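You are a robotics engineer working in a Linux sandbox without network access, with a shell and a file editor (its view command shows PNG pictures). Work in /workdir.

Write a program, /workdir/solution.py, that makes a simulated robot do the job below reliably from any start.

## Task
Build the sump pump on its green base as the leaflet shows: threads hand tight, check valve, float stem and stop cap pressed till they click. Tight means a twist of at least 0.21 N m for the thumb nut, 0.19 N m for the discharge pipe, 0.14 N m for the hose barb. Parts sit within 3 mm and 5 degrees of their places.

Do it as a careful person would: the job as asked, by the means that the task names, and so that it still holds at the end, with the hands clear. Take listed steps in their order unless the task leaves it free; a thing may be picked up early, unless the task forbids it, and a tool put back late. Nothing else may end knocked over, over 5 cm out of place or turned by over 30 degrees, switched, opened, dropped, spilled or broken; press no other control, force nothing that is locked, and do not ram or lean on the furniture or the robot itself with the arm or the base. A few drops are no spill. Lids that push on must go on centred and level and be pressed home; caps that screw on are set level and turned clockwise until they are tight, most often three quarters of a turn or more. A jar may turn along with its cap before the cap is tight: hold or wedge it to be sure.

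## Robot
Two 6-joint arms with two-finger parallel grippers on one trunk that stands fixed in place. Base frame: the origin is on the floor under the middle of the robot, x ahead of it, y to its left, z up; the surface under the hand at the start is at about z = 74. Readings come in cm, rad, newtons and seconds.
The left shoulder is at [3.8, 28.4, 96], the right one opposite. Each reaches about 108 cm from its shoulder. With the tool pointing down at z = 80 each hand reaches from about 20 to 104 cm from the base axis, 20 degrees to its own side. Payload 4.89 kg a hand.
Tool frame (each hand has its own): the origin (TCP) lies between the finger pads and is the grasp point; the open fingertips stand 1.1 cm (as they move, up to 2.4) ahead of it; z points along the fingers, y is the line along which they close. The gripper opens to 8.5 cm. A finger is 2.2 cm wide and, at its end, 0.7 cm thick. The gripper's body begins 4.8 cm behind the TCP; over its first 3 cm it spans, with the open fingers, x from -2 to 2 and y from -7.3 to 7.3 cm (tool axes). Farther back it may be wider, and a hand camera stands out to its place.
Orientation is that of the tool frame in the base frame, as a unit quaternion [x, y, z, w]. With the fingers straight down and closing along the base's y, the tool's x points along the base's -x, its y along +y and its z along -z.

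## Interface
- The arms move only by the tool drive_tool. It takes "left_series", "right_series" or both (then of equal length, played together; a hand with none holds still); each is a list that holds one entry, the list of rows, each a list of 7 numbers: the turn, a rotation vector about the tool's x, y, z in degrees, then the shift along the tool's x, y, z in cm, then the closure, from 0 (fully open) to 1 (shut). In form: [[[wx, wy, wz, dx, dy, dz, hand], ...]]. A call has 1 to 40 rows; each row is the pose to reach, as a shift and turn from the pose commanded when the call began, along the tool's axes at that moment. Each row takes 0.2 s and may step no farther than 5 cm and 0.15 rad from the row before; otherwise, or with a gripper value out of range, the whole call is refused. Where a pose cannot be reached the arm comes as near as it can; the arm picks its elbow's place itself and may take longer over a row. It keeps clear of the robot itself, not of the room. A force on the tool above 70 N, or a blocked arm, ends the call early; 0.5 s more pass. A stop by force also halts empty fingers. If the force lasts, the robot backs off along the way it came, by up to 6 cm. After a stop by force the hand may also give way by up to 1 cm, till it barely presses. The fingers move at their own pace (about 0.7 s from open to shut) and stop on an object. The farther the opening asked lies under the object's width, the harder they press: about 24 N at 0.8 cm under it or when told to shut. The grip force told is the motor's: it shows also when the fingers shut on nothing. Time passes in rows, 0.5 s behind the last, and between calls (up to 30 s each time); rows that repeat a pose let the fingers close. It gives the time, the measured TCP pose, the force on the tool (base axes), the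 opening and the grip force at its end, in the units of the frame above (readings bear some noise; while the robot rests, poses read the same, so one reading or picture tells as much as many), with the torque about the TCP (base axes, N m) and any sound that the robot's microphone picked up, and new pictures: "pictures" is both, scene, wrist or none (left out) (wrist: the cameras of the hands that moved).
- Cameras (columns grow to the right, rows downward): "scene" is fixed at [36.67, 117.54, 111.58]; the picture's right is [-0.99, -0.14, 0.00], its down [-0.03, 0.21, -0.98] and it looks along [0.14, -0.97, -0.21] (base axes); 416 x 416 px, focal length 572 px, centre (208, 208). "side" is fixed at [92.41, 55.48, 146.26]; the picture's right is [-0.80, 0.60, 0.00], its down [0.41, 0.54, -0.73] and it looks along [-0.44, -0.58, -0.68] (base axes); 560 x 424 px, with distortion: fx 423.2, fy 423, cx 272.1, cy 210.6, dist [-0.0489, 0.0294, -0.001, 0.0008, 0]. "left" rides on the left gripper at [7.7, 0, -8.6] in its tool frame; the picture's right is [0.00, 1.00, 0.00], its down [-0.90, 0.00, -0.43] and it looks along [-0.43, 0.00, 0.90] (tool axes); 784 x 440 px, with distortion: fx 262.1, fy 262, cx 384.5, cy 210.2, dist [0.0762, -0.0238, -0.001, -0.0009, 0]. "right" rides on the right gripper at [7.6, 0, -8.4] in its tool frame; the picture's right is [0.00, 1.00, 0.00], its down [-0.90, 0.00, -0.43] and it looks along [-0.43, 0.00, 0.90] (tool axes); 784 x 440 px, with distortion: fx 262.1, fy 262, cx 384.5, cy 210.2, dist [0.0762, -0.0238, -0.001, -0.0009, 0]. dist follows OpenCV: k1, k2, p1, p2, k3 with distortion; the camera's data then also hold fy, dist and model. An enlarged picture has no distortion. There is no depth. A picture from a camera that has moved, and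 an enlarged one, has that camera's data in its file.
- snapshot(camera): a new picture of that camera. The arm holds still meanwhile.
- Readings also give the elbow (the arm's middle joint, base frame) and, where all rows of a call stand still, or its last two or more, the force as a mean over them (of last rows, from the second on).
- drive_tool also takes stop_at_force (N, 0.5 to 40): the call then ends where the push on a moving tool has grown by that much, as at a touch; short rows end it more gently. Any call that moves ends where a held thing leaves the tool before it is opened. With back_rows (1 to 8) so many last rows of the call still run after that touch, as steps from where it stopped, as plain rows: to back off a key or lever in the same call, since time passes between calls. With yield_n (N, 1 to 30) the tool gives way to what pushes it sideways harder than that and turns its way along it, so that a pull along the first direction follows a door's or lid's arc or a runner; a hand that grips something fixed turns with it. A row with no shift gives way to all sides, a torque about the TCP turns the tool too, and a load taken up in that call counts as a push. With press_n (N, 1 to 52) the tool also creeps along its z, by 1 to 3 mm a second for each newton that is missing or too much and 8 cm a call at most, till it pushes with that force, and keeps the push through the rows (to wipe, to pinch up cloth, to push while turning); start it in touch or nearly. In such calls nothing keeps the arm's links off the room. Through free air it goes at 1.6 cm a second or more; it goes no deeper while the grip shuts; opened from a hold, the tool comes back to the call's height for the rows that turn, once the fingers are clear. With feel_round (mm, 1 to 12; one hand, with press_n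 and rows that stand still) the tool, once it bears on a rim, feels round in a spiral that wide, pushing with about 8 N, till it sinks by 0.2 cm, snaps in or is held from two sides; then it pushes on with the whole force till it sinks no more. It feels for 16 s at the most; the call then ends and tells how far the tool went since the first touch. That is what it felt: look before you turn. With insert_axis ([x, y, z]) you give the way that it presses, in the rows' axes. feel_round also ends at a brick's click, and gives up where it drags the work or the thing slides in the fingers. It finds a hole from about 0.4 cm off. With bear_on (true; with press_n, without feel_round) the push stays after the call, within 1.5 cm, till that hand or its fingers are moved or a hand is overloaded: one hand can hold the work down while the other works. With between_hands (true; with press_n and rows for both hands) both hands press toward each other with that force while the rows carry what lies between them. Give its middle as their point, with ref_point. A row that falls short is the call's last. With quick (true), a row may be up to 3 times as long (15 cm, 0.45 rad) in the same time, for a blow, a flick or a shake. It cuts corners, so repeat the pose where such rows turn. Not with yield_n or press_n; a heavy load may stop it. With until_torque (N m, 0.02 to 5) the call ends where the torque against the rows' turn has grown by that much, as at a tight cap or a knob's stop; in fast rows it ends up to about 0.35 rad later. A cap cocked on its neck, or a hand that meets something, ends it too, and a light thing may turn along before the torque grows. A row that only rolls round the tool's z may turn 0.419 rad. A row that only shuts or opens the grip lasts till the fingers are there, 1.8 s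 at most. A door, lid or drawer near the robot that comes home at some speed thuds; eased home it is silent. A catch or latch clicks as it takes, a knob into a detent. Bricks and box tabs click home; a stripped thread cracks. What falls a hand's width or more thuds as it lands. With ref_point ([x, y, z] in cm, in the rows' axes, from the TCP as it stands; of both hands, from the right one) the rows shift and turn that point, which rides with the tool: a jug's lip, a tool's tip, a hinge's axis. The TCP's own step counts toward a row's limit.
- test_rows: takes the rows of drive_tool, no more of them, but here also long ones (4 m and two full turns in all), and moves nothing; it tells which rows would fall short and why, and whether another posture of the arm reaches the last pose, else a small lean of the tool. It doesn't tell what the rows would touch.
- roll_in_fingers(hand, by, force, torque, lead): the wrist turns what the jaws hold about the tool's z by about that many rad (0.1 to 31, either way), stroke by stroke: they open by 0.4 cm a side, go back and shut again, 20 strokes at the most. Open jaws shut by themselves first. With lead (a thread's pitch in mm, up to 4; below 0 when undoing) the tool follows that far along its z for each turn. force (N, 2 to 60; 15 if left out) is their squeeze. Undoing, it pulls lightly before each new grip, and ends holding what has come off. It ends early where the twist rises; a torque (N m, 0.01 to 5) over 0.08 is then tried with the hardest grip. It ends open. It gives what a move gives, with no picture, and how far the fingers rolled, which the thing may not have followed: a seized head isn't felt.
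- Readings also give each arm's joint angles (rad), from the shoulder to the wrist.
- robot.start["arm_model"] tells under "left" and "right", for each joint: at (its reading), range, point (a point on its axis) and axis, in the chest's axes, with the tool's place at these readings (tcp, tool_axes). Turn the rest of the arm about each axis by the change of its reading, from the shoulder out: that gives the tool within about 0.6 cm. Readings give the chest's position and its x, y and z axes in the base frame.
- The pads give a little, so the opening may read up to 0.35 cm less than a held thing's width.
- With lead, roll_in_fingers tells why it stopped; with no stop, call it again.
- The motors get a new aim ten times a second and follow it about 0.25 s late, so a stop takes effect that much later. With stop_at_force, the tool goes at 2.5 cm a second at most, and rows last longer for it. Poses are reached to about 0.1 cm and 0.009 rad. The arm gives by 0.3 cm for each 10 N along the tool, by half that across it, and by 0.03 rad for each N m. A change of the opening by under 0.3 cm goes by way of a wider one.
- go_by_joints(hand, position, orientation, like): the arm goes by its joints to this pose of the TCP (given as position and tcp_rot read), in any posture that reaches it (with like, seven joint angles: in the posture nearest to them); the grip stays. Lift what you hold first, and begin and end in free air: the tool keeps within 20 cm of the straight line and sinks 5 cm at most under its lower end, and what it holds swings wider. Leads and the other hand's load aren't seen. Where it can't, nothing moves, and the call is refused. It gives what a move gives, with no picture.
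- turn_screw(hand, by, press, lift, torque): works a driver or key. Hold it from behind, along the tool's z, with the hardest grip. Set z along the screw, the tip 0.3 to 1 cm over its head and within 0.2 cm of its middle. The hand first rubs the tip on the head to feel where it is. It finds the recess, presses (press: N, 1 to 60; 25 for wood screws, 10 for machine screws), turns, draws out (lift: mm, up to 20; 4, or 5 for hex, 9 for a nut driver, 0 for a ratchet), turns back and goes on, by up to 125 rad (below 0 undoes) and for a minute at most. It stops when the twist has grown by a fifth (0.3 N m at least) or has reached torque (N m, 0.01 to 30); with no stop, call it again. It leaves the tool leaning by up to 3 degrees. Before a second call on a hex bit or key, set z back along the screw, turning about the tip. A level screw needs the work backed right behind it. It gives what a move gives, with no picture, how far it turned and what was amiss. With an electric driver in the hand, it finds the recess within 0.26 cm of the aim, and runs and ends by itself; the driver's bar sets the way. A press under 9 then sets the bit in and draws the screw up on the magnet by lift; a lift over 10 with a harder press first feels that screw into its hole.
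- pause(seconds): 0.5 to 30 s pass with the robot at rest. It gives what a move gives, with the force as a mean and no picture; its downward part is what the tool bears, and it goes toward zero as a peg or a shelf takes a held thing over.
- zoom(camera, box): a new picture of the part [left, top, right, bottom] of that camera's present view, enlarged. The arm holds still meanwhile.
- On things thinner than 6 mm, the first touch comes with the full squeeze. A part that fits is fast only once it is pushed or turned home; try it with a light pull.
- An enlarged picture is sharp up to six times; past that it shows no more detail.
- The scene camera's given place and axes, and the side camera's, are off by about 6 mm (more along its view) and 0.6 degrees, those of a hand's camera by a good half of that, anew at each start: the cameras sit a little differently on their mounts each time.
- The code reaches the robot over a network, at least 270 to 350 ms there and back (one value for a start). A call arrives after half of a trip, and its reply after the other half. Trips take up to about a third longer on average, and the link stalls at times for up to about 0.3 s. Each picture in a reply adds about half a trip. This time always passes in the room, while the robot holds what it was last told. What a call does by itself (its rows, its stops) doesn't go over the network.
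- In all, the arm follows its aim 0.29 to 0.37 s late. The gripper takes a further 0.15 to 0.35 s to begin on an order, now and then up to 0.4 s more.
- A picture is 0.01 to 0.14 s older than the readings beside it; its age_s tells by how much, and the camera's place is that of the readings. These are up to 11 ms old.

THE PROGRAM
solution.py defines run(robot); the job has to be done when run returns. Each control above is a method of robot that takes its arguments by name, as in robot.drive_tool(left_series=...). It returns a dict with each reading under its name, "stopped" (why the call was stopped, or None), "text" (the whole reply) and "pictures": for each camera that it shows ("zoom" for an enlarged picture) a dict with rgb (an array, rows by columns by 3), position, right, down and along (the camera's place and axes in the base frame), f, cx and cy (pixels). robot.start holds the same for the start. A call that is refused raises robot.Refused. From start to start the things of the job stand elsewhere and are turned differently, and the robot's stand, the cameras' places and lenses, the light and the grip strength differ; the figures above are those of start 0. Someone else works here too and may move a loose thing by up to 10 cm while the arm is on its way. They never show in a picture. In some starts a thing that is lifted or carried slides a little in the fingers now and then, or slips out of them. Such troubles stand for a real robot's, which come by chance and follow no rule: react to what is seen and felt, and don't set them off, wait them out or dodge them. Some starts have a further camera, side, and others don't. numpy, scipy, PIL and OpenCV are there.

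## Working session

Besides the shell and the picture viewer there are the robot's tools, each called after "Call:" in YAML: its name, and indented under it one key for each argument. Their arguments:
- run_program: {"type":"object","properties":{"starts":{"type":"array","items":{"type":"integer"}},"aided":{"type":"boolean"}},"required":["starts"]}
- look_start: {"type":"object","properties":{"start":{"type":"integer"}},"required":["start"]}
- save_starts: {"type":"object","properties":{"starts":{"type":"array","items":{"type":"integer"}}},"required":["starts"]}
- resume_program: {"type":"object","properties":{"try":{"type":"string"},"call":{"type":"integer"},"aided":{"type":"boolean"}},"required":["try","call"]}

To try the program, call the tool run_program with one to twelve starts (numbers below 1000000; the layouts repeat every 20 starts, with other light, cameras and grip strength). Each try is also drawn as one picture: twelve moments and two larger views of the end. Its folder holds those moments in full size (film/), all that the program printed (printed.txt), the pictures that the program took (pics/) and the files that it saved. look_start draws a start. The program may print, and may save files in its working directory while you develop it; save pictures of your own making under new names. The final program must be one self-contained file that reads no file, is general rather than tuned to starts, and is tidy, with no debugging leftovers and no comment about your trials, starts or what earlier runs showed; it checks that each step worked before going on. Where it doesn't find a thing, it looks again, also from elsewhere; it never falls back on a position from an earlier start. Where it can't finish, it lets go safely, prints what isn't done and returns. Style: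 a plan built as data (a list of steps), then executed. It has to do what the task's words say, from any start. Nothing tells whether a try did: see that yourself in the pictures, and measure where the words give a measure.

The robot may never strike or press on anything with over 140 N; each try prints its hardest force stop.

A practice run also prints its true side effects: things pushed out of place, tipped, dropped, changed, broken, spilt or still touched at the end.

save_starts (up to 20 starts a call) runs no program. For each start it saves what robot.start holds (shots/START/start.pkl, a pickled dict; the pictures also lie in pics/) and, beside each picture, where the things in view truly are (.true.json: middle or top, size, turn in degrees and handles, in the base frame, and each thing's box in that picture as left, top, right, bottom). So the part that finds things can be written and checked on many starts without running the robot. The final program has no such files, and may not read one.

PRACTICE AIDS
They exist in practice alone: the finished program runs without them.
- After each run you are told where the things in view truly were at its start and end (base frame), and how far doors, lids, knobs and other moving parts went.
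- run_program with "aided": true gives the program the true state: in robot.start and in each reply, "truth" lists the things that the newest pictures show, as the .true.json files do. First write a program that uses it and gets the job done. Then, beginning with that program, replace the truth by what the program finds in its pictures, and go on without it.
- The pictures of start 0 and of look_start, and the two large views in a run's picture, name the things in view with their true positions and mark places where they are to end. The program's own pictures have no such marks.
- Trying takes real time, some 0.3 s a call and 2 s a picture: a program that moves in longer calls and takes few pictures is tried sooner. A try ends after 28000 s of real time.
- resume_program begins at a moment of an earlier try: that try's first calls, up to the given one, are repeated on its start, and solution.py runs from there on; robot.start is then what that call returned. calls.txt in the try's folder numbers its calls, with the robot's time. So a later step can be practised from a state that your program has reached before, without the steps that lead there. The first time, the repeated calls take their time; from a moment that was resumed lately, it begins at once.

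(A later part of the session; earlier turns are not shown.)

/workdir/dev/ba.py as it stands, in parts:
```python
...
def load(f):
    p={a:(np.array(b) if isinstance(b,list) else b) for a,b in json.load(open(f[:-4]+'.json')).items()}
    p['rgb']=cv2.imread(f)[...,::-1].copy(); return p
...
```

Call:
run_program:
  starts: [18,3]

```text
start 18: the program ran to its end; ended at 66 s after 35 calls; force stops 0; side effects: none; picture: runs/011_start18/film.png
truly, at the start (base frame, cm): thrust bush middle [64.4, 21.3, 74.4], turned 112.0 degrees; impeller middle [55.3, 20.4, 78.2], turned -97.0 degrees; inlet plate middle [69.1, 30.9, 75.3], turned -85.0 degrees; intake screen middle [53.2, 30.7, 75.4], turned -177.0 degrees; seal plate middle [82.8, 29.3, 75.4], turned -74.0 degrees; shaft seal middle [60.5, 8.4, 74.6], turned -3.0 degrees; pump motor middle [52.8, -8.2, 79.0], turned 178.0 degrees; pump yoke middle [51.3, 7.3, 74.5], turned 1.0 degrees; float spacer middle [89.3, 7.9, 75.5], turned 30.0 degrees; float middle [59.4, -27.1, 76.5], turned 151.0 degrees; thumb nut middle [57.7, 1.5, 74.7], turned 0.0 degrees; thumb nut middle [83.4, 14.4, 74.7], turned -96.0 degrees; discharge pipe middle [73.5, -12.3, 78.2], turned 171.0 degrees; check valve middle [52.9, -16.8, 77.0], turned -101.0 degrees; hose barb middle [73.1, -22.0, 76.5], turned -36.0 degrees; float stem middle [85.0, -13.6, 82.3], turned -68.0 degrees
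truly, at the end (base frame, cm): thrust bush middle [64.4, 21.3, 74.4], turned 112.0 degrees; impeller middle [55.3, 20.4, 78.2], turned -97.0 degrees; inlet plate middle [69.1, 30.9, 75.3], turned -85.0 degrees; intake screen middle [53.2, 30.7, 75.4], turned -177.0 degrees; seal plate middle [82.8, 29.3, 75.4], turned -74.0 degrees; shaft seal middle [60.5, 8.4, 74.6], turned -3.0 degrees; pump motor middle [52.8, -8.2, 79.0], turned 178.0 degrees; pump yoke middle [51.3, 7.3, 74.5], turned 1.0 degrees; float spacer middle [89.3, 7.9, 75.5], turned 30.0 degrees; float middle [59.4, -27.1, 76.5], turned 151.0 degrees; thumb nut middle [57.7, 1.5, 74.7], turned 0.0 degrees; thumb nut middle [83.4, 14.4, 74.7], turned -96.0 degrees; discharge pipe middle [73.5, -12.3, 78.2], turned 171.0 degrees; check valve middle [52.9, -16.8, 77.0], turned -101.0 degrees; hose barb middle [73.1, -22.0, 76.5], turned -36.0 degrees; float stem middle [85.0, -13.6, 82.3], turned -68.0 degrees
[72.1  5.5 74. ] 0.57115906 0.98694444
left 11.9 [-0.05 -0.04  0.01] [0.328, 0.648, 0.0, 1.096, 1.745, 1.576, -1.239] -1.245
left 22.5 [-0.08  0.11 -0.09] [0.382, 0.442, 0.0, 1.529, 2.217, 1.665, 0.368] 0.351
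left 11.9 [ 0.16 -0.02 -0.03] [0.326, 0.654, 0.0, 1.084, 1.737, 1.573, 1.899] 1.897
left 6.6 [ 0.04 -0.01 -0.01] [0.155, 0.829, 0.0, 0.796, 1.407, 1.292, 0.908] 1.028
right 6.3 [ 0.03 -0.02  0.  ] [0.459, 0.82, 0.0, 0.798, 1.621, 1.578, -1.108] 1.113
right 16.2 [-0.03 -0.02  0.02] [0.532, 0.595, 0.0, 1.281, 2.103, 1.705, 0.515] -0.49
right 6.3 [ 0.02  0.05 -0.07] [0.459, 0.824, 0.0, 0.789, 1.613, 1.574, 2.03] -2.029
right 2.9 [0.03 0.05 0.1 ] [0.286, 0.981, 0.0, 0.52, 1.328, 1.267, 1.045] -1.161
85.28893065452576

start 3: the program ran to its end; ended at 62 s after 35 calls; force stops 0; side effects: none; picture: runs/011_start3/film.png
truly, at the start (base frame, cm): thrust bush middle [51.4, -6.4, 74.4], turned 83.0 degrees; impeller middle [42.1, 4.8, 78.2], turned 60.0 degrees; inlet plate middle [55.6, 11.7, 75.3], turned -89.0 degrees; intake screen middle [42.8, 17.6, 75.4], turned -93.0 degrees; seal plate middle [69.9, 12.5, 75.4], turned -86.0 degrees; shaft seal middle [49.0, -12.9, 74.6], turned -30.0 degrees; pump motor middle [43.0, -25.5, 79.0], turned 15.0 degrees; pump yoke middle [43.2, -11.2, 74.5], turned 1.0 degrees; float spacer middle [72.9, -15.9, 75.5], turned -72.0 degrees; float middle [46.2, -38.0, 76.5], turned -177.0 degrees; thumb nut middle [77.1, -7.1, 74.7], turned -177.0 degrees; thumb nut middle [37.6, -37.6, 74.7], turned -117.0 degrees; discharge pipe middle [52.1, -31.0, 78.2], turned -178.0 degrees; check valve middle [59.4, -30.9, 77.0], turned -36.0 degrees; hose barb middle [67.3, -26.7, 76.5], turned 120.0 degrees; float stem middle [79.8, -33.6, 82.3], turned -106.0 degrees
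truly, at the end (base frame, cm): thrust bush middle [51.4, -6.4, 74.4], turned 83.0 degrees; impeller middle [42.1, 4.8, 78.2], turned 60.0 degrees; inlet plate middle [55.6, 11.7, 75.3], turned -89.0 degrees; intake screen middle [42.8, 17.6, 75.4], turned -93.0 degrees; seal plate middle [69.9, 12.5, 75.4], turned -86.0 degrees; shaft seal middle [49.0, -12.9, 74.6], turned -30.0 degrees; pump motor middle [43.0, -25.5, 79.0], turned 15.0 degrees; pump yoke middle [43.2, -11.2, 74.5], turned 1.0 degrees; float spacer middle [72.9, -15.9, 75.5], turned -72.0 degrees; float middle [46.2, -38.0, 76.5], turned -177.0 degrees; thumb nut middle [77.1, -7.1, 74.7], turned -177.0 degrees; thumb nut middle [37.6, -37.6, 74.7], turned -117.0 degrees; discharge pipe middle [52.1, -31.0, 78.2], turned -178.0 degrees; check valve middle [59.4, -30.9, 77.0], turned -36.0 degrees; hose barb middle [67.3, -26.7, 76.5], turned 120.0 degrees; float stem middle [79.8, -33.6, 82.3], turned -106.0 degrees
[62.1 -9.8 74. ] 0.567417 0.9866667
left 11.1 [ 0.14 -0.04 -0.02] [0.569, 0.674, 0.0, 1.051, 1.726, 1.569, -1.002] -1.002
left 19.9 [-0.03 -0.07 -0.09] [0.665, 0.503, 0.0, 1.424, 2.131, 1.731, 0.649] 0.61
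left 11.1 [ 0.05 -0.12 -0.02] [0.569, 0.674, 0.0, 1.052, 1.726, 1.569, 2.136] 2.14
left 9.4 [-0.06 -0.08 -0.01] [0.375, 0.745, 0.0, 0.962, 1.553, 1.248, 1.134] 1.263
right 21.9 [-0.03  0.03  0.06] [0.316, 0.387, 0.0, 1.496, 1.881, 1.58, -1.255] 1.258
right 32.4 [ 0.11 -0.09 -0.05] [0.377, 0.211, 0.0, 1.848, 2.3, 1.663, 0.365] -0.341
right 21.9 [-0.02  0.04  0.08] [0.312, 0.389, 0.0, 1.494, 1.876, 1.569, 1.878] -1.883
right 16.7 [0.05 0.02 0.08] [0.117, 0.532, 0.0, 1.293, 1.597, 1.302, 0.869] -1.001
83.17274785041809
```

```bash
ls /workdir/runs
```

```text
002_start1
003_start0
004_start0
005_start0
006_start0
007_start0
008_start0
009_start0
010_start0
011_start18
011_start3
```

```bash
cd /workdir; ls; ls src dev runs; cat src/a_shapes.py src/b_kit.py
```

```text
dev
pics
runs
shots
solution.py
src
start0
dev:
ba.py
bases.pkl
geo.py
he0.npy
lay.py
lib0.py
mont.py
rz.py
rz2.py
rz3.py
t_fit.py
tr.py

runs:
002_start1
003_start0
004_start0
005_start0
006_start0
007_start0
008_start0
009_start0
010_start0
011_start18
011_start3

src:
a_shapes.py
b_kit.py
c_vision.py
d_search.py
e_arm.py
"""Builds the sump pump on its green base, in the order of the leaflet.

Every part is found by matching a model of its edges to the pictures of the hand cameras. It is
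gripped from above, measured again between the fingers, brought over its place and then set down,
pressed till it clicks or screwed tight, as PLAN says. Lengths are in cm, angles in rad.
"""
from dataclasses import dataclass

import cv2
import numpy as np
from scipy.ndimage import maximum_filter
from scipy.optimize import least_squares
from scipy.sparse.csgraph import dijkstra
from scipy.spatial.distance import cdist
from scipy.spatial.transform import Rotation as Rot

UP = np.array([0.0, 0.0, 1.0])


# ---------------------------------------------------------------------------------------------
# Poses and solids
# ---------------------------------------------------------------------------------------------

def unit(v):
    return v / np.maximum(np.linalg.norm(v, axis=-1, keepdims=True), 1e-9)


def wrap(angle):
    return (angle + np.pi) % (2 * np.pi) - np.pi


def line(a, b, step):
    """Evenly spaced points between a and b, and the direction at each."""
    a, b = np.array(a, float), np.array(b, float)
    n = max(2, int(np.linalg.norm(b - a) / step))
    return a + ((np.arange(n) + 0.5) / n)[:, None] * (b - a), np.tile(unit(b - a), (n, 1))


def circle(x, y, z, radius, step):
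    """Evenly spaced points on a level circle, and the direction at each."""
    a = np.linspace(0, 2 * np.pi, max(16, int(2 * np.pi * radius / step)), endpoint=False)
    return (np.c_[x + radius * np.cos(a), y + radius * np.sin(a), z + 0 * a],
            np.c_[-np.sin(a), np.cos(a), 0 * a])


class Pose:
    """A rigid placement: the turn R, then the shift t."""

    def __init__(self, t=(0, 0, 0), R=None):
        self.t = np.array(t, float)
        self.R = np.eye(3) if R is None else R

    def __call__(self, points):
        return np.asarray(points, float) @ self.R.T + self.t

    def __mul__(self, other):
        return Pose(self(other.t), self.R @ other.R)

    def inv(self):
        return Pose(-self.t @ self.R, self.R.T)

    def nudged(self, change):
        """Shifted by three numbers and turned by three more, in its own axes."""
        return self * Pose(change[:3], Rot.from_rotvec(change[3:6]).as_matrix())

    def shifted(self, shift):
        return Pose(self.t + shift, self.R)

    @property
    def yaw(self):
        return np.arctan2(-self.R[0, 1], self.R[1, 1])

    @property
    def tilt(self):
        return np.arccos(np.clip(self.R[2, 2], -1, 1))


def upright(place, yaw=0.0):
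    return Pose(place, Rot.from_euler("z", yaw).as_matrix())


class Lathe:
    """A body of revolution round a vertical axis, given by its outline of (radius, height)."""

    def __init__(self, outline, at=(0.0, 0.0)):
        self.outline = np.array(outline, float)
        self.at = np.array([*at, 0.0])

    def hit(self, eye, rays):
        """For each ray the least t at which eye + t * ray meets the body."""
        o = eye - self.at
        a0, b0, c0 = (rays[:, :2] ** 2).sum(1), rays[:, :2] @ o[:2], o[:2] @ o[:2]
        first = np.full(len(rays), np.inf)
        with np.errstate(all="ignore"):
            for (r0, z0), (r1, z1) in zip(self.outline, np.roll(self.outline, -1, 0)):
                if z0 == z1:
                    t = (z0 - o[2]) / rays[:, 2]
                    r = np.sqrt(a0 * t * t + 2 * b0 * t + c0)
                    first = np.where((t > 0) & ((r - r0) * (r - r1) <= 0), np.minimum(first, t), first)
                elif r0 or r1:
                    slope = (r1 - r0) / (z1 - z0)
                    p, q = r0 + slope * (o[2] - z0), slope * rays[:, 2]
                    a, b, c = a0 - q * q, b0 - p * q, c0 - p * p
                    for sign in (-1, 1):
                        t = (sign * np.sqrt(b * b - a * c) - b) / a
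                        z = o[2] + t * rays[:, 2]
                        first = np.where((t > 0) & ((z - z0) * (z - z1) <= 0), np.minimum(first, t), first)
        return first

    def edges(self, eye, step):
        """Its rims and its silhouette as seen from eye."""
        found = [circle(*self.at[:2], z, r, step) for r, z in self.outline if r]
        o = eye - self.at
        for (r0, z0), (r1, z1) in zip(self.outline, self.outline[1:]):
            if z1 - z0 > 0.25 and r0:
                cosine = (r0 + (r1 - r0) / (z1 - z0) * (o[2] - z0)) / max(np.hypot(*o[:2]), 1e-6)
                for side in (-1, 1) if abs(cosine) < 1 else ():
                    a = np.arctan2(o[1], o[0]) + side * np.arccos(cosine)
                    out = np.array([np.cos(a), np.sin(a), 0])
                    found.append(line(self.at + r0 * out + z0 * UP, self.at + r1 * out + z1 * UP, step))
        return found

    def balls(self):
        """Points (x, y, z, radius) whose surroundings cover the body."""
        return [(*self.at[:2], z, r) for r, z in self.outline if r]


class Slab:
    """A box from corner low to corner high; holes (x, y, radius) show on its top."""

    def __init__(self, low, high, holes=()):
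        self.low, self.high = np.minimum(low, high).astype(float), np.maximum(low, high).astype(float)
        self.holes = holes

    def hit(self, eye, rays):
        with np.errstate(all="ignore"):
            a, b = (self.low - eye) / rays, (self.high - eye) / rays
        enter, leave = np.minimum(a, b).max(1), np.maximum(a, b).min(1)
        return np.where((enter <= leave) & (enter > 0), enter, np.inf)

    def edges(self, eye, step):
        (x0, y0, z0), (x1, y1, z1) = self.low, self.high
        corners = [(x0, y0), (x1, y0), (x1, y1), (x0, y1), (x0, y0)]
        found = [line((*a, z), (*b, z), step) for a, b in zip(corners, corners[1:]) for z in (z0, z1)]
        return found + [circle(x, y, z1, r, step) for x, y, r in self.holes]

    def grid(self, step):
        """Points that fill the box."""
        axes = [np.linspace(a, b, int((b - a) / step) + 2) for a, b in zip(self.low, self.high)]
        return np.stack(np.meshgrid(*axes), -1).reshape(-1, 3)

    def balls(self):
        return [(*p, 0.3) for p in self.grid(1.0)]


# ---------------------------------------------------------------------------------------------
# The kit and the plan
# ---------------------------------------------------------------------------------------------

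@dataclass(eq=False)
class Kind:
    """A kind of part. Heights count from its foot."""
    name: str
    bodies: list
    rings: list         # (radius, height) of the rims that show best from above
    patch: tuple        # (radius, height) of a circle on which its colour shows
    colour: str
    width: float = 0    # between the fingers
    tips: float = 0     # height of the fingertips when it is gripped
    aside: float = 0    # how far from its axis it is gripped
    rests_at: float = 0  # height of its foot over the bench

    @property
    def height(self):
        return max(ball[2] for body in self.bodies for ball in body.balls())

    @property
    def radius(self):
        return max(np.hypot(x, y) + r for body in self.bodies for x, y, _, r in body.balls())


def turned(*outline):
    return [Lathe(outline)]


ROD_X, ROD_TOP, SOCKET_Y, BOSS_Y = 6.0, 18.5, 9.8, -9.8
BASE = Kind("green base", [
    Lathe([(0, 0), (5.2, 0), (5.2, 4.2), (4.2, 4.2), (4.0, 4.0), (4.0, 1.4), (0.4, 1.4), (0.4, 2.87),
           (0.27, 3.0), (0, 3.0)]),
    Lathe([(0, 1.0), (1.2, 1.0), (1.2, 3.4), (0.78, 3.4), (0.64, 3.26), (0.64, 1.4), (0, 1.4)], (0, SOCKET_Y)),
    Lathe([(0, 1.0), (1.9, 1.0), (1.9, 3.35), (1.2, 3.35), (1.2, 4.56), (0, 4.56)], (0, BOSS_Y)),
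    *[Lathe([(0, 1.0), (0.3, 1.0), (0.3, 18.35), (0.15, ROD_TOP), (0, ROD_TOP)], (x, 0)) for x in (-ROD_X, ROD_X)],
], [(5.2, 4.2), (4.1, 4.1)], (4.7, 4.2), "green")
BUSH = Kind("thrust bush", turned((0.45, 0), (1.6, 0), (1.6, 0.8), (0.56, 0.8), (0.45, 0.69)),
            [(1.6, 0.8), (0.5, 0.8)], (1.1, 0.8), "brass", 3.2, 0.2)
IMPELLER = Kind("impeller", turned((0, 0), (3.4, 0), (3.4, 0.35), (1.0, 0.35), (1.0, 2.4), (0.5, 2.4),
                                   (0.5, 8.33), (0.32, 8.5), (0, 8.5)),
                [(3.4, 0.35)], (2.3, 0.7), "orange", 1.0, 4.6)
INLET = Kind("inlet plate", turned((1.7, 0), (3.95, 0), (3.95, 0.6), (5.2, 0.6), (5.2, 1.8), (4.82, 1.8),
                                   (4.64, 1.62), (4.64, 1.2), (2.2, 1.2), (2.2, 2.5), (1.7, 2.5)),
             [(5.2, 1.8), (1.7, 2.5)], (3.6, 1.2), "black", 4.4, 1.45)
SCREEN = Kind("intake screen", turned((4.2, 0), (4.6, 0), (4.6, 2.78), (4.2, 2.78)),
              [(4.6, 2.8), (4.2, 2.8)], (4.4, 2.8), "pale", 0.4, 1.5, aside=4.4)
PLATE = Kind("seal plate", turned((0.55, 0), (4.15, 0), (4.15, 0.65), (5.2, 0.65), (5.2, 1.3), (2.0, 1.3),
                                  (2.0, 2.56), (1.84, 2.7), (1.4, 2.7), (1.24, 2.56), (1.24, 1.5), (0.55, 1.5)),
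             [(5.2, 1.3), (1.3, 2.65)], (3.8, 1.3), "grey", 4.0, 1.55)
SEAL = Kind("shaft seal", turned((0.54, 0), (1.2, 0), (1.2, 1.1), (0.65, 1.1), (0.54, 1.0)),
            [(1.2, 1.1), (0.57, 1.1)], (0.9, 1.1), "red", 2.4, 0.5)
MOTOR = Kind("pump motor", turned((0, 0), (4.2, 0), (4.2, 7.0), (3.7, 7.5), (1.6, 7.5), (1.6, 9.8), (1.4, 10),
                                  (0, 10)),
             [(4.2, 7.0), (1.55, 9.9)], (3.2, 7.5), "blue", 3.2, 7.8)
YOKE = Kind("pump yoke", [Slab((-7.5, -2.4, 0), (7.5, 2.4, 1), [(-ROD_X, 0, 0.42), (0, 0, 1.69), (ROD_X, 0, 0.42)])],
            [(1.69, 1.0)], (2.1, 1.0), "yellow", 4.8, 0.2)
NUT = Kind("thumb nut", turned((0.32, 0), (0.8, 0), (0.8, 0.3), (1.47, 0.3), (1.47, 1.5), (0.32, 1.5)),
           [(1.47, 1.5), (0.32, 1.5)], (0.95, 1.5), "brass", 3.0, 0.35)
PIPE = Kind("discharge pipe", turned((0, 0), (1.87, 0), (1.87, 1.65), (1.74, 1.8), (1.34, 1.8), (1.34, 8.3),
                                     (1.14, 8.5), (0, 8.5)),
            [(1.3, 8.35)], (0.7, 8.5), "white", 2.7, 6.0)
VALVE = Kind("check valve", turned((0, 0), (1.9, 0), (1.9, 2.46), (2.3, 2.46), (2.3, 4.5), (2.0, 4.8), (1.2, 4.8),
                                   (1.2, 6), (0, 6)),
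             [(2.3, 4.5), (1.2, 6.0)], (0.7, 6.0), "grey", 4.6, 2.5)
BARB = Kind("hose barb", turned((0, 0), (1.79, 0), (1.79, 1.62), (1.65, 1.78), (1.12, 1.78), (1.12, 4.2),
                                (0.98, 5), (0.78, 5), (0.78, 2), (0, 2)),
            [(0.8, 5.0), (1.79, 1.65)], (0.95, 4.5), "brass", 3.6, 0.3)
STEM = Kind("float stem", turned((0, 0), (0.6, 0), (0.6, 14.85), (0.45, 15), (0, 15)),
            [(0.57, 14.9)], (0.25, 14.7), "white", 1.2, 10.5, rests_at=0.8)
SPACER = Kind("float spacer", turned((0.66, 0), (1.1, 0), (1.1, 3.0), (0.76, 3.0), (0.66, 2.9)),
              [(1.1, 3.0), (0.7, 3.0)], (0.92, 3.0), "yellow", 2.2, 1.9)
FLOAT = Kind("float", turned((0.68, 0), (2.1, 0), (2.7, 0.6), (2.7, 4.4), (2.1, 5), (0.9, 5), (0.68, 4.8)),
             [(2.7, 4.4), (0.72, 4.85)], (1.5, 5.0), "black", 5.4, 3.0)
CAP = Kind("stop cap", turned((0, 0), (1.19, 0), (1.19, 1.5), (1.03, 1.62), (0, 1.62)),
           [(1.17, 1.52)], (0.45, 1.6), "red", 2.4, 0.3)
KINDS = [BUSH, IMPELLER, INLET, SCREEN, PLATE, SEAL, MOTOR, YOKE, NUT, NUT, PIPE, VALVE, BARB, STEM, SPACER, FLOAT, CAP]
```

```bash
cd /workdir; cat src/c_vision.py src/d_search.py src/e_arm.py; tail -70 solution.py
```

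```text
# ---------------------------------------------------------------------------------------------
# Vision
# ---------------------------------------------------------------------------------------------

class View:
    """A picture without distortion, and its camera as corrected for the error of the mount."""

    def __init__(self, pic, mount):
        u, _, vt = np.linalg.svd(np.c_[pic["right"], pic["down"], pic["along"]])
        self.told = Pose(pic["position"], u @ vt)
        self.camera = self.told.nudged(mount)
        self.K = np.array([[pic["f"], 0, pic["cx"]], [0, pic.get("fy", pic["f"]), pic["cy"]], [0, 0, 1]])
        self.rgb = cv2.undistort(pic["rgb"], self.K, np.array(pic["dist"])) if "dist" in pic else pic["rgb"]
        self.size = np.array(self.rgb.shape[1::-1])
        self.log = np.log(cv2.GaussianBlur(self.rgb.astype(np.float32), (0, 0), 0.7) + 15)
        self.blockers = []      # (pose, bodies) of the hand that carries the camera

    def project(self, points, camera=None):
        p = (camera or self.camera).inv()(points) @ self.K.T
        return p[..., :2] / np.maximum(p[..., 2:], 1e-3)

    def inside(self, uv, margin=2):
        return ((uv > margin) & (uv < self.size - 1 - margin)).all(-1)

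    def sample(self, uv):
        uv = uv.astype(np.float32)
        return cv2.remap(self.log, uv[..., 0], uv[..., 1], cv2.INTER_LINEAR, borderMode=cv2.BORDER_REPLICATE)

    def scale(self, point):
        """Pixels for each cm at that point."""
        return self.K[0, 0] / max(self.camera.inv()(point)[2], 1.0)

    def shows(self, points, blockers=()):
        """Which of the points lie in the picture and are not hidden."""
        seen = self.inside(self.project(points))
        rays = points - self.camera.t
        near = 1 - 0.12 / np.linalg.norm(rays, axis=1)
        for pose, bodies in [*self.blockers, *blockers]:
            for body in bodies:
                seen &= body.hit(pose.inv()(self.camera.t), rays @ pose.R) > near
        return seen

    def from_above(self, corner, shape, z, cell):
        """The picture laid flat on the level z: rows run along x from corner, columns along y."""
        axes = np.array([[0, cell, corner[0]], [cell, 0, corner[1]], [0, 0, z]]) - np.outer(self.camera.t, UP)
        return cv2.warpPerspective(self.log, self.K @ self.camera.R.T @ axes, shape[::-1],
                                   flags=cv2.INTER_LINEAR | cv2.WARP_INVERSE_MAP, borderMode=cv2.BORDER_REPLICATE)


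class Trace:
    """The visible edges of a model in one view, each with the picture's contrast across it."""

    def __init__(self, view, kind, pose, blockers, reach):
        self.view = view
        self.scale = view.scale(pose(UP * kind.height / 2))
        eye = pose.inv()(view.camera.t)
        pieces = [piece for body in kind.bodies for piece in body.edges(eye, 5 / self.scale)]
        points, along = (np.vstack(column) for column in zip(*pieces))
        own = view.shows(pose(points), [(pose, kind.bodies)])
        points, along = points[own], along[own]
        seen = view.shows(pose(points), blockers) if len(points) else np.zeros(0, bool)
        self.points, along = points[seen], along[seen]
        self.uv = view.project(pose(self.points))
        tangent = unit(view.project(pose(self.points + 0.01 * along)) - self.uv)
        self.normal = tangent @ [[0, 1], [-1, 0]]
        self.reach = int(reach * self.scale) + 3
        self.contrast = np.zeros((len(self.points), 2 * self.reach + 1))
        if len(self.points):
            across = self.uv[:, None] + np.arange(-self.reach - 1, self.reach + 2)[:, None] * self.normal[:, None]
            a, b, c = (view.sample(across + s * tangent[:, None]) for s in (-2, 0, 2))
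            mean = (a + b + c) / 3
            self.contrast = np.maximum(np.linalg.norm(mean[:, 2:] - mean[:, :-2], axis=-1) / 2
                                       - np.linalg.norm(a - c, axis=-1)[:, 1:-1] / 4, 0)

    def offsets(self, pose, camera=None):
        """How many pixels each edge point moves across its edge if the model stands at pose."""
        return ((self.view.project(pose(self.points), camera) - self.uv) * self.normal).sum(-1)

    def support(self, offsets):
        """How well the picture bears the edges out, summed, for each row of offsets."""
        index = np.clip(np.rint(offsets).astype(int) + self.reach, 0, 2 * self.reach)
        contrast = self.contrast[np.arange(len(self.points)), index]
        return (contrast / (contrast + 0.04)).sum(-1)

    def nearest(self, spread):
        """Offset and weight of the picture's edge next to each point; spread is in pixels."""
        c = self.contrast
        peak = (c[:, 1:-1] >= c[:, :-2]) & (c[:, 1:-1] > c[:, 2:])
        where = np.arange(1 - self.reach, self.reach)
        weight = peak * c[:, 1:-1] / (c[:, 1:-1] + 0.03)
        row, best = np.arange(len(c)), (weight * np.exp(-0.5 * (where / spread) ** 2)).argmax(1)
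        left, middle, right = (c[row, best + k] for k in range(3))
        return where[best] + 0.5 * (left - right) / np.minimum(left - 2 * middle + right, -1e-6), weight[row, best]

    def agreement(self):
        """The share of the edge points that have an edge of the picture on them."""
        tolerance = max(1.0, 0.035 * self.scale)
        offset, weight = self.nearest(tolerance)
        return float(np.mean((abs(offset) < tolerance) * np.minimum(weight * 2.5, 1))) if len(offset) else 0.0


def slide(views, kind, pose, blockers, axes, span):
    """The pose, shifted along the given axes by up to span, at which the edges match best."""
    traces = [Trace(view, kind, pose, blockers, 1.5 * span) for view in views]
    steps = np.linspace(-span, span, int(np.clip(2 * span * max(t.scale for t in traces) / 1.2, 9, 61)) | 1)
    shifts = np.stack(np.meshgrid(*[steps] * len(axes)), -1).reshape(-1, len(axes))
    support = sum(t.support(shifts @ np.array([t.offsets(pose.shifted(0.1 * a)) / 0.1 for a in axes])) for t in traces)
    return pose.shifted(shifts[np.argmax(support)] @ axes)


def settle_edges(views, kind, pose, blockers, freedom):
    """The pose refined on the edges. freedom: how far it may shift and turn in its own six axes."""
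    free = np.flatnonzero(freedom)
    scale = np.array(freedom, float)[free]

    def posed(x):
        change = np.zeros(6)
        change[free] = x * scale
        return pose.nudged(change)

    x = np.zeros(len(free))
    for spread in (0.12, 0.06, 0.03):
        traces = [Trace(view, kind, posed(x), blockers, 2 * spread) for view in views]
        aims = [t.nearest(max(1.0, spread * t.scale)) for t in traces]

        def misfit(x):
            errors = [w * np.arcsinh((t.offsets(posed(x)) - aim) / max(0.5, spread * t.scale / 3))
                      for t, (aim, w) in zip(traces, aims)]
            return np.concatenate([*errors, 3 * x])

        x = least_squares(misfit, x, loss="soft_l1", max_nfev=12, diff_step=1e-3).x
    return posed(x)


def agreement(views, kind, pose, blockers):
    """The share of the model's visible edges that the views bear out, and how many points that is."""
    traces = [Trace(view, kind, pose, blockers, 0.1) for view in views]
    count = sum(len(t.points) for t in traces)
    return sum(t.agreement() * len(t.points) for t in traces) / max(count, 1), count


CELL = 0.1


def ring_map(view, kind, corner, shape, foot):
    """For each cell of a level grid, how well the rims of a part standing there show in the view."""
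    total = np.zeros(shape, np.float32)
    for radius, z in kind.rings:
        flat = view.from_above(corner, shape, foot + z, CELL)
        gx, gy = (cv2.Sobel(flat, cv2.CV_32F, *order, scale=1 / 8) for order in ((0, 1), (1, 0)))
        size = np.sqrt((gx * gx + gy * gy).sum(-1))
        weight = 1 / ((size + 0.002) * (size + 0.03))
        n = int(radius / CELL) + 3
        x, y = np.mgrid[-n:n + 1, -n:n + 1]
        ring, angle = np.exp(-0.5 * (np.hypot(x, y) - radius / CELL) ** 2), 2 * np.arctan2(y, x)
        for field, part in ((gx * gx - gy * gy, np.cos(angle)), (2 * gx * gy, np.sin(angle))):
            total += cv2.filter2D(field.sum(-1) * weight, -1, (ring * part / ring.sum()).astype(np.float32))
    return total / len(kind.rings)


# ---------------------------------------------------------------------------------------------
# The arms
# ---------------------------------------------------------------------------------------------

OPEN = 8.5
DOWN = np.diag([-1.0, 1.0, -1.0])


class Trouble(Exception):
    """Something did not go as it should."""


def pointing_down(place, yaw):
    return upright(place, yaw) * Pose(R=DOWN)


def tip_lead(gap):
    """How far the fingertips stand ahead of the TCP at this opening."""
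    return np.sqrt(5.7 ** 2 - (gap / 2 - 0.55) ** 2) - 3.28


def hand_bodies(gap):
    """The gripper with its camera at this opening, in the tool frame."""
    y, tip = gap / 2, tip_lead(gap)
    finger = [((-1.1, y, tip - 3.75), (1.1, y + 0.72, tip)),
              ((-1.1, y, tip - 3.75), (1.1, y + 1.4, tip - 0.6)),
              ((-1.45, y, tip - 4.3), (1.45, y + 1.8, tip - 3.7)),
              ((-1.45, y / 2, tip - 5.4), (1.45, min(y + 3.4, 7.4), tip - 4.2)),
              ((-1.45, 0, tip - 7.0), (1.45, min(y + 4.6, 7.4), tip - 5.4)),
              ((-1.45, 0, -9.3), (1.45, 6.3 + y / 4, tip - 7.0))]
    fixed = [((-2.0, -4.2, -10.0), (2.0, 4.2, -4.8)), ((-3.3, -3.3, -19.0), (3.3, 3.3, -10.0)),
             ((-5.4, -1.6, -11.8), (-3.0, 1.6, -8.2))]
    return [Slab(np.multiply(a, (1, s, 1)), np.multiply(b, (1, s, 1))) for a, b in finger for s in (-1, 1)] + \
           [Slab(a, b) for a, b in fixed]


CAMERA_BODY = Slab((3.3, -1.3, -12.5), (9.6, 1.3, -8.2))


class Arm:
    """One arm with its gripper and its camera."""

    def __init__(self, robot, side):
        self.robot, self.side = robot, side
        self.sign = 1 if side == "left" else -1
        model = robot.start["arm_model"][side]
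        joint = np.array(model["point"])
        across = np.array(model["axis"][1])
        self.shoulder = joint[0] + robot.start["chest position"]
        self.inset = abs((joint[6] - joint[0]) @ across)
        self.links = sum(np.linalg.norm(np.cross(joint[b] - joint[a], across)) for a, b in ((1, 3), (3, 4)))
        self.wrist = np.linalg.norm((joint[6] - joint[5])[:2]), joint[5][2] - model["tcp"][2]
        self.closure = 0.0
        self.mount = np.zeros(6)        # error of the camera's mount
        self.read(robot.start)
        self.eye = self.tool.inv() * View(robot.start["pictures"][side], self.mount).told

    def read(self, reply):
        self.reply = reply
        self.tool = Pose(self.get("position"), Rot.from_quat(self.get("tcp_rot")).as_matrix())
        self.gap = self.get("finger_gap")
        return reply

    def get(self, name):
        return self.reply.get(f"{self.side}_{name}")

    def heading(self, place):
        """The direction in which the arm points when its wrist is at that place."""
        x, y = (np.asarray(place)[..., k] - self.shoulder[k] for k in (0, 1))
        return np.arctan2(y, x) + self.sign * np.arcsin(np.minimum(self.inset / np.hypot(x, y), 1))

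    def roll(self, pose):
        """The turn of the last joint at that pose."""
        return wrap(pose.yaw - self.heading(pose.t))

    def slack(self, pose):
        """By how much the arm could still stretch at that pose."""
        point = pose.t - self.wrist[1] * pose.R[:, 2]
        heading = self.heading(point)
        across = np.array([-np.sin(heading), np.cos(heading), 0])
        point = point - self.wrist[0] * unit(np.cross(pose.R[:, 2], across))
        return self.links - np.linalg.norm(np.cross(point - self.shoulder, across))

    def between(self, a, b, step):
        """Poses from a to b, close enough for rows, that keep the last joint off its end."""
        turn = self.roll(b) + self.heading(b.t) - self.roll(a) - self.heading(a.t)
        lean = Rot.from_matrix(b.R @ (upright((0, 0, 0), turn).R @ a.R).T).as_rotvec()
        n = int(max(np.linalg.norm(b.t - a.t) / step, np.hypot(turn, np.linalg.norm(lean)) / 0.135)) + 1
        return [Pose(a.t + s * (b.t - a.t), Rot.from_rotvec(s * lean).as_matrix() @ upright((0, 0, 0), s * turn).R @ a.R)
                for s in np.arange(1, n + 1) / n]

    def drive(self, poses, **options):
        """Plays the poses as rows, counted from where the tool is. Returns why it stopped, or None."""
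        origin = self.tool
        while poses:
            rows = []
            for pose in poses[:40]:
                step = origin.inv() * pose
                turn = Rot.from_matrix(step.R).as_rotvec(degrees=True)
                if np.linalg.norm(turn) > 150:
                    break
                rows.append([*turn.tolist(), *step.t.tolist(), float(self.closure)])
            if self.read(self.robot.drive_tool(**{f"{self.side}_series": [rows]}, **options))["stopped"]:
                return self.reply["stopped"]
            origin, poses = poses[len(rows) - 1], poses[len(rows):]
        return None

    def move(self, *goals, step=4.0, **options):
        """Goes through the goals on straight lines. Returns why it stopped, or None."""
        poses = [self.tool]
        for goal in goals:
            poses += self.between(poses[-1], goal, step)
        return self.drive(poses[1:] + poses[-1:], **options)

    def picture(self, point, across):
        """An enlarged view of about so many cm round that point."""
        full = self.robot.start["pictures"][self.side]
        height, width = full["rgb"].shape[:2]
        p = (self.tool * self.eye.nudged(self.mount)).inv()(point)
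        half = np.clip(full["f"] * across / 2 / p[2], height / 12, height / 2) * np.array([width / height, 1])
        ray = p[:2] / p[2]
        k1, k2 = full.get("dist", (0, 0))[:2]
        middle = ray * (1 + k1 * (ray @ ray) + k2 * (ray @ ray) ** 2) * full["f"] + (full["cx"], full["cy"])
        middle = np.clip(middle, half, (width, height) - half)
        box = np.rint([*(middle - half), *(middle + half)]).astype(int).tolist()
        view = View(self.robot.zoom(camera=self.side, box=box)["pictures"]["zoom"], self.mount)
        view.blockers = [(view.told * self.eye.inv(), hand_bodies(self.gap))]
        return view


        """Poses from a to b, close enough for rows, that keep the last joint off its end."""
        turn = self.roll(b) + self.heading(b.t) - self.roll(a) - self.heading(a.t)
        lean = Rot.from_matrix(b.R @ (upright((0, 0, 0), turn).R @ a.R).T).as_rotvec()
        n = int(max(np.linalg.norm(b.t - a.t) / step, np.hypot(turn, np.linalg.norm(lean)) / 0.135)) + 1
        return [Pose(a.t + s * (b.t - a.t), Rot.from_rotvec(s * lean).as_matrix() @ upright((0, 0, 0), s * turn).R @ a.R)
                for s in np.arange(1, n + 1) / n]

    def drive(self, poses, **options):
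        """Plays the poses as rows, counted from where the tool is. Returns why it stopped, or None."""
        origin = self.tool
        while poses:
            rows = []
            for pose in poses[:40]:
                step = origin.inv() * pose
                turn = Rot.from_matrix(step.R).as_rotvec(degrees=True)
                if np.linalg.norm(turn) > 150:
                    break
                rows.append([*turn.tolist(), *step.t.tolist(), float(self.closure)])
            if self.read(self.robot.drive_tool(**{f"{self.side}_series": [rows]}, **options))["stopped"]:
                return self.reply["stopped"]
            origin, poses = poses[len(rows) - 1], poses[len(rows):]
        return None

    def move(self, *goals, step=4.0, **options):
        """Goes through the goals on straight lines. Returns why it stopped, or None."""
        poses = [self.tool]
        for goal in goals:
            poses += self.between(poses[-1], goal, step)
        return self.drive(poses[1:] + poses[-1:], **options)

    def picture(self, point, across):
        """An enlarged view of about so many cm round that point."""
        full = self.robot.start["pictures"][self.side]
        height, width = full["rgb"].shape[:2]
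        p = (self.tool * self.eye.nudged(self.mount)).inv()(point)
        half = np.clip(full["f"] * across / 2 / p[2], height / 12, height / 2) * np.array([width / height, 1])
        ray = p[:2] / p[2]
        k1, k2 = full.get("dist", (0, 0))[:2]
        middle = ray * (1 + k1 * (ray @ ray) + k2 * (ray @ ray) ** 2) * full["f"] + (full["cx"], full["cy"])
        middle = np.clip(middle, half, (width, height) - half)
        box = np.rint([*(middle - half), *(middle + half)]).astype(int).tolist()
        view = View(self.robot.zoom(camera=self.side, box=box)["pictures"]["zoom"], self.mount)
        view.blockers = [(view.told * self.eye.inv(), hand_bodies(self.gap))]
        return view


import pickle,time
def run(robot):
    t0=time.time()
    A={s:Arm(robot,s) for s in ('left','right')}
    out={'survey':[],'cal':{'left':[],'right':[]},'pos':robot.start['left_position']}
    def keep(a,v,lst):
        lst.append(dict(side=a.side,told=(v.told.t,v.told.R),K=v.K,rgb=v.rgb,tool=(a.tool.t,a.tool.R),eye=(a.eye.t,a.eye.R)))
    park=lambda a:a.move(pointing_down((45,52*a.sign,110),0))
    park(A['right'])
    base=None
    for a in A.values():
        for y in (29,5):
            a.move(pointing_down((62,y*a.sign,110),-a.sign*np.pi/2))
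            v=a.picture(a.tool((0,0,36)),37); keep(a,v,out['survey'])
            if base is None and y==5:
                m=ring_map(v,BASE,(40,-25),(500,500),74)
                c=v.from_above((40,-25),(500,500),78.2,CELL); g=cv2.blur(((c[...,1]-c[...,0])>0.15).astype(np.float32),(60,60))
                i=np.unravel_index((m*g).argmax(),m.shape); base=np.array([40+i[0]*CELL,-25+i[1]*CELL,74]); print(base,m[i],g[i])
        for yaw,lean in ((-90*a.sign,0),(0,15),(90*a.sign,0),(45*a.sign,-20)):
            p=upright(base+[0,0,4],np.radians(yaw))*Pose(R=Rot.from_euler('y',-lean,degrees=True).as_matrix())*Pose((0,0,21),DOWN)
            a.move(p); a.move(p)
            keep(a,a.picture(base+[0,0,4],19),out['cal'][a.side]); print(a.side,round(a.slack(p),1),(a.tool.t-p.t).round(2),a.get('joint angles'),round(a.roll(p),3))
        park(a)
    pickle.dump(out,open('data.pkl','wb')); print(time.time()-t0)
```

```bash
cd /workdir; cat dev/mont.py dev/tr.py; cat > /tmp/v.py <<'E'
import pickle,cv2,numpy as np
d=pickle.load(open('/workdir/runs/011_start3/data.pkl','rb'))
ims=[v['rgb'] for v in d['survey']]
print([i.shape for i in ims])
m=np.vstack([np.hstack(ims[:2]),np.hstack(ims[2:])])
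cv2.imwrite('/tmp/a.png',m[...,::-1])
E
python3 /tmp/v.py; cat runs/011_start3/printed.txt | head -40; ls shots/3 shots/3/pics; python3 -c "
import json;d=json.load(open('/workdir/shots/3/pics/000_side.true.json'));print(json.dumps(d)[:1500])"
```

```text
import cv2,numpy as np,sys
def mont(fs,cols,out='/tmp/a.png',flip=True,crop=None,scale=1,gamma=0.8):
    ims=[]
    for f in fs:
        im=cv2.imread(f) if isinstance(f,str) else f
        if flip: im=im[::-1,::-1]
        if crop: 
            w=im.shape[1]; im=im[:,(w-crop)//2:(w+crop)//2]
        im=(255*(im/255.)**gamma).astype(np.uint8)
        if scale!=1: im=cv2.resize(im,None,fx=scale,fy=scale,interpolation=cv2.INTER_AREA if scale<1 else cv2.INTER_CUBIC)
        ims.append(im)
    H=max(i.shape[0] for i in ims); W=max(i.shape[1] for i in ims)
    rows=-(-len(ims)//cols); M=np.zeros((rows*H,cols*W,3),np.uint8)
    for k,i in enumerate(ims): M[k//cols*H:k//cols*H+i.shape[0],k%cols*W:k%cols*W+i.shape[1]]=i
    cv2.imwrite(out,M)
import json,glob,pickle,numpy as np
def truth(s):
    T={}
    for f in glob.glob(f'/workdir/shots/{s}/pics/*.true.json'):
        for t in json.load(open(f))['things']:
            T[(t['name'],tuple(t['centre']))]=t
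    return list(T.values())
def start(s): return pickle.load(open(f'/workdir/shots/{s}/start.pkl','rb'))
[(443, 784, 3), (443, 784, 3), (443, 784, 3), (443, 784, 3)]
[62.1 -9.8 74. ] 0.567417 0.9866667
left 11.1 [ 0.14 -0.04 -0.02] [0.569, 0.674, 0.0, 1.051, 1.726, 1.569, -1.002] -1.002
left 19.9 [-0.03 -0.07 -0.09] [0.665, 0.503, 0.0, 1.424, 2.131, 1.731, 0.649] 0.61
left 11.1 [ 0.05 -0.12 -0.02] [0.569, 0.674, 0.0, 1.052, 1.726, 1.569, 2.136] 2.14
left 9.4 [-0.06 -0.08 -0.01] [0.375, 0.745, 0.0, 0.962, 1.553, 1.248, 1.134] 1.263
right 21.9 [-0.03  0.03  0.06] [0.316, 0.387, 0.0, 1.496, 1.881, 1.58, -1.255] 1.258
right 32.4 [ 0.11 -0.09 -0.05] [0.377, 0.211, 0.0, 1.848, 2.3, 1.663, 0.365] -0.341
right 21.9 [-0.02  0.04  0.08] [0.312, 0.389, 0.0, 1.494, 1.876, 1.569, 1.878] -1.883
right 16.7 [0.05 0.02 0.08] [0.117, 0.532, 0.0, 1.293, 1.597, 1.302, 0.869] -1.001
83.17274785041809
shots/3:
pics
start.pkl

shots/3/pics:
000_left.json
000_left.png
000_left.true.json
000_right.json
000_right.png
000_right.true.json
000_scene.json
000_scene.png
000_scene.true.json
000_side.json
000_side.png
000_side.true.json
{"time_s": 0.0, "things": [{"name": "thrust bush", "centre": [51.4, -6.4, 74.4], "size": [3.2, 3.2, 0.8], "yaw": 83.0, "tilt": 0, "foot_top_z": [74.0, 74.8], "box": [286, 235, 299, 245]}, {"name": "impeller", "centre": [42.1, 4.8, 78.2], "size": [6.8, 6.8, 8.5], "yaw": 60.0, "tilt": 0, "foot_top_z": [74.0, 82.5], "box": [265, 181, 290, 214]}, {"name": "inlet plate", "centre": [55.6, 11.7, 75.3], "size": [10.4, 10.4, 2.5], "yaw": -89.0, "tilt": 0, "foot_top_z": [74.0, 76.5], "box": [314, 189, 352, 216]}, {"name": "intake screen", "centre": [42.8, 17.6, 75.4], "size": [9.2, 9.2, 2.8], "yaw": -93.0, "tilt": 0, "foot_top_z": [74.0, 76.8], "box": [282, 165, 314, 191]}, {"name":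 "seal plate", "centre": [69.9, 12.5, 75.4], "size": [10.4, 10.4, 2.7], "yaw": -86.0, "tilt": 0, "foot_top_z": [74.0, 76.7], "box": [364, 201, 403, 228]}, {"name": "shaft seal", "centre": [49.0, -12.9, 74.6], "size": [2.4, 2.4, 1.2], "yaw": -30.0, "tilt": 0, "foot_top_z": [74.0, 75.2], "box": [269, 247, 279, 257]}, {"name": "pump motor", "centre": [43.0, -25.5, 79.0], "size": [8.4, 8.4, 10.0], "yaw": 15.0, "tilt": 0, "foot_top_z": [74.0, 84.0], "box": [209, 246, 246, 293]}, {"name": "pump yoke", "centre": [43.2, -11.2, 74.5], "size": [4.8, 15.0, 1.0], "yaw": 1.0, "tilt": 0, "foot_top_z": [74.0, 75.0], "box": [239, 221, 276, 265]}, {"name": "float spacer", "centre": [72.9, -15.9, 75.5], "size": [2.2, 2.2, 3.0], "yaw": -72.0, "tilt": 0, "foot_top_z": [74.0, 77.0], "box": [357, 280, 368, 296]}, {"name": "float"
```

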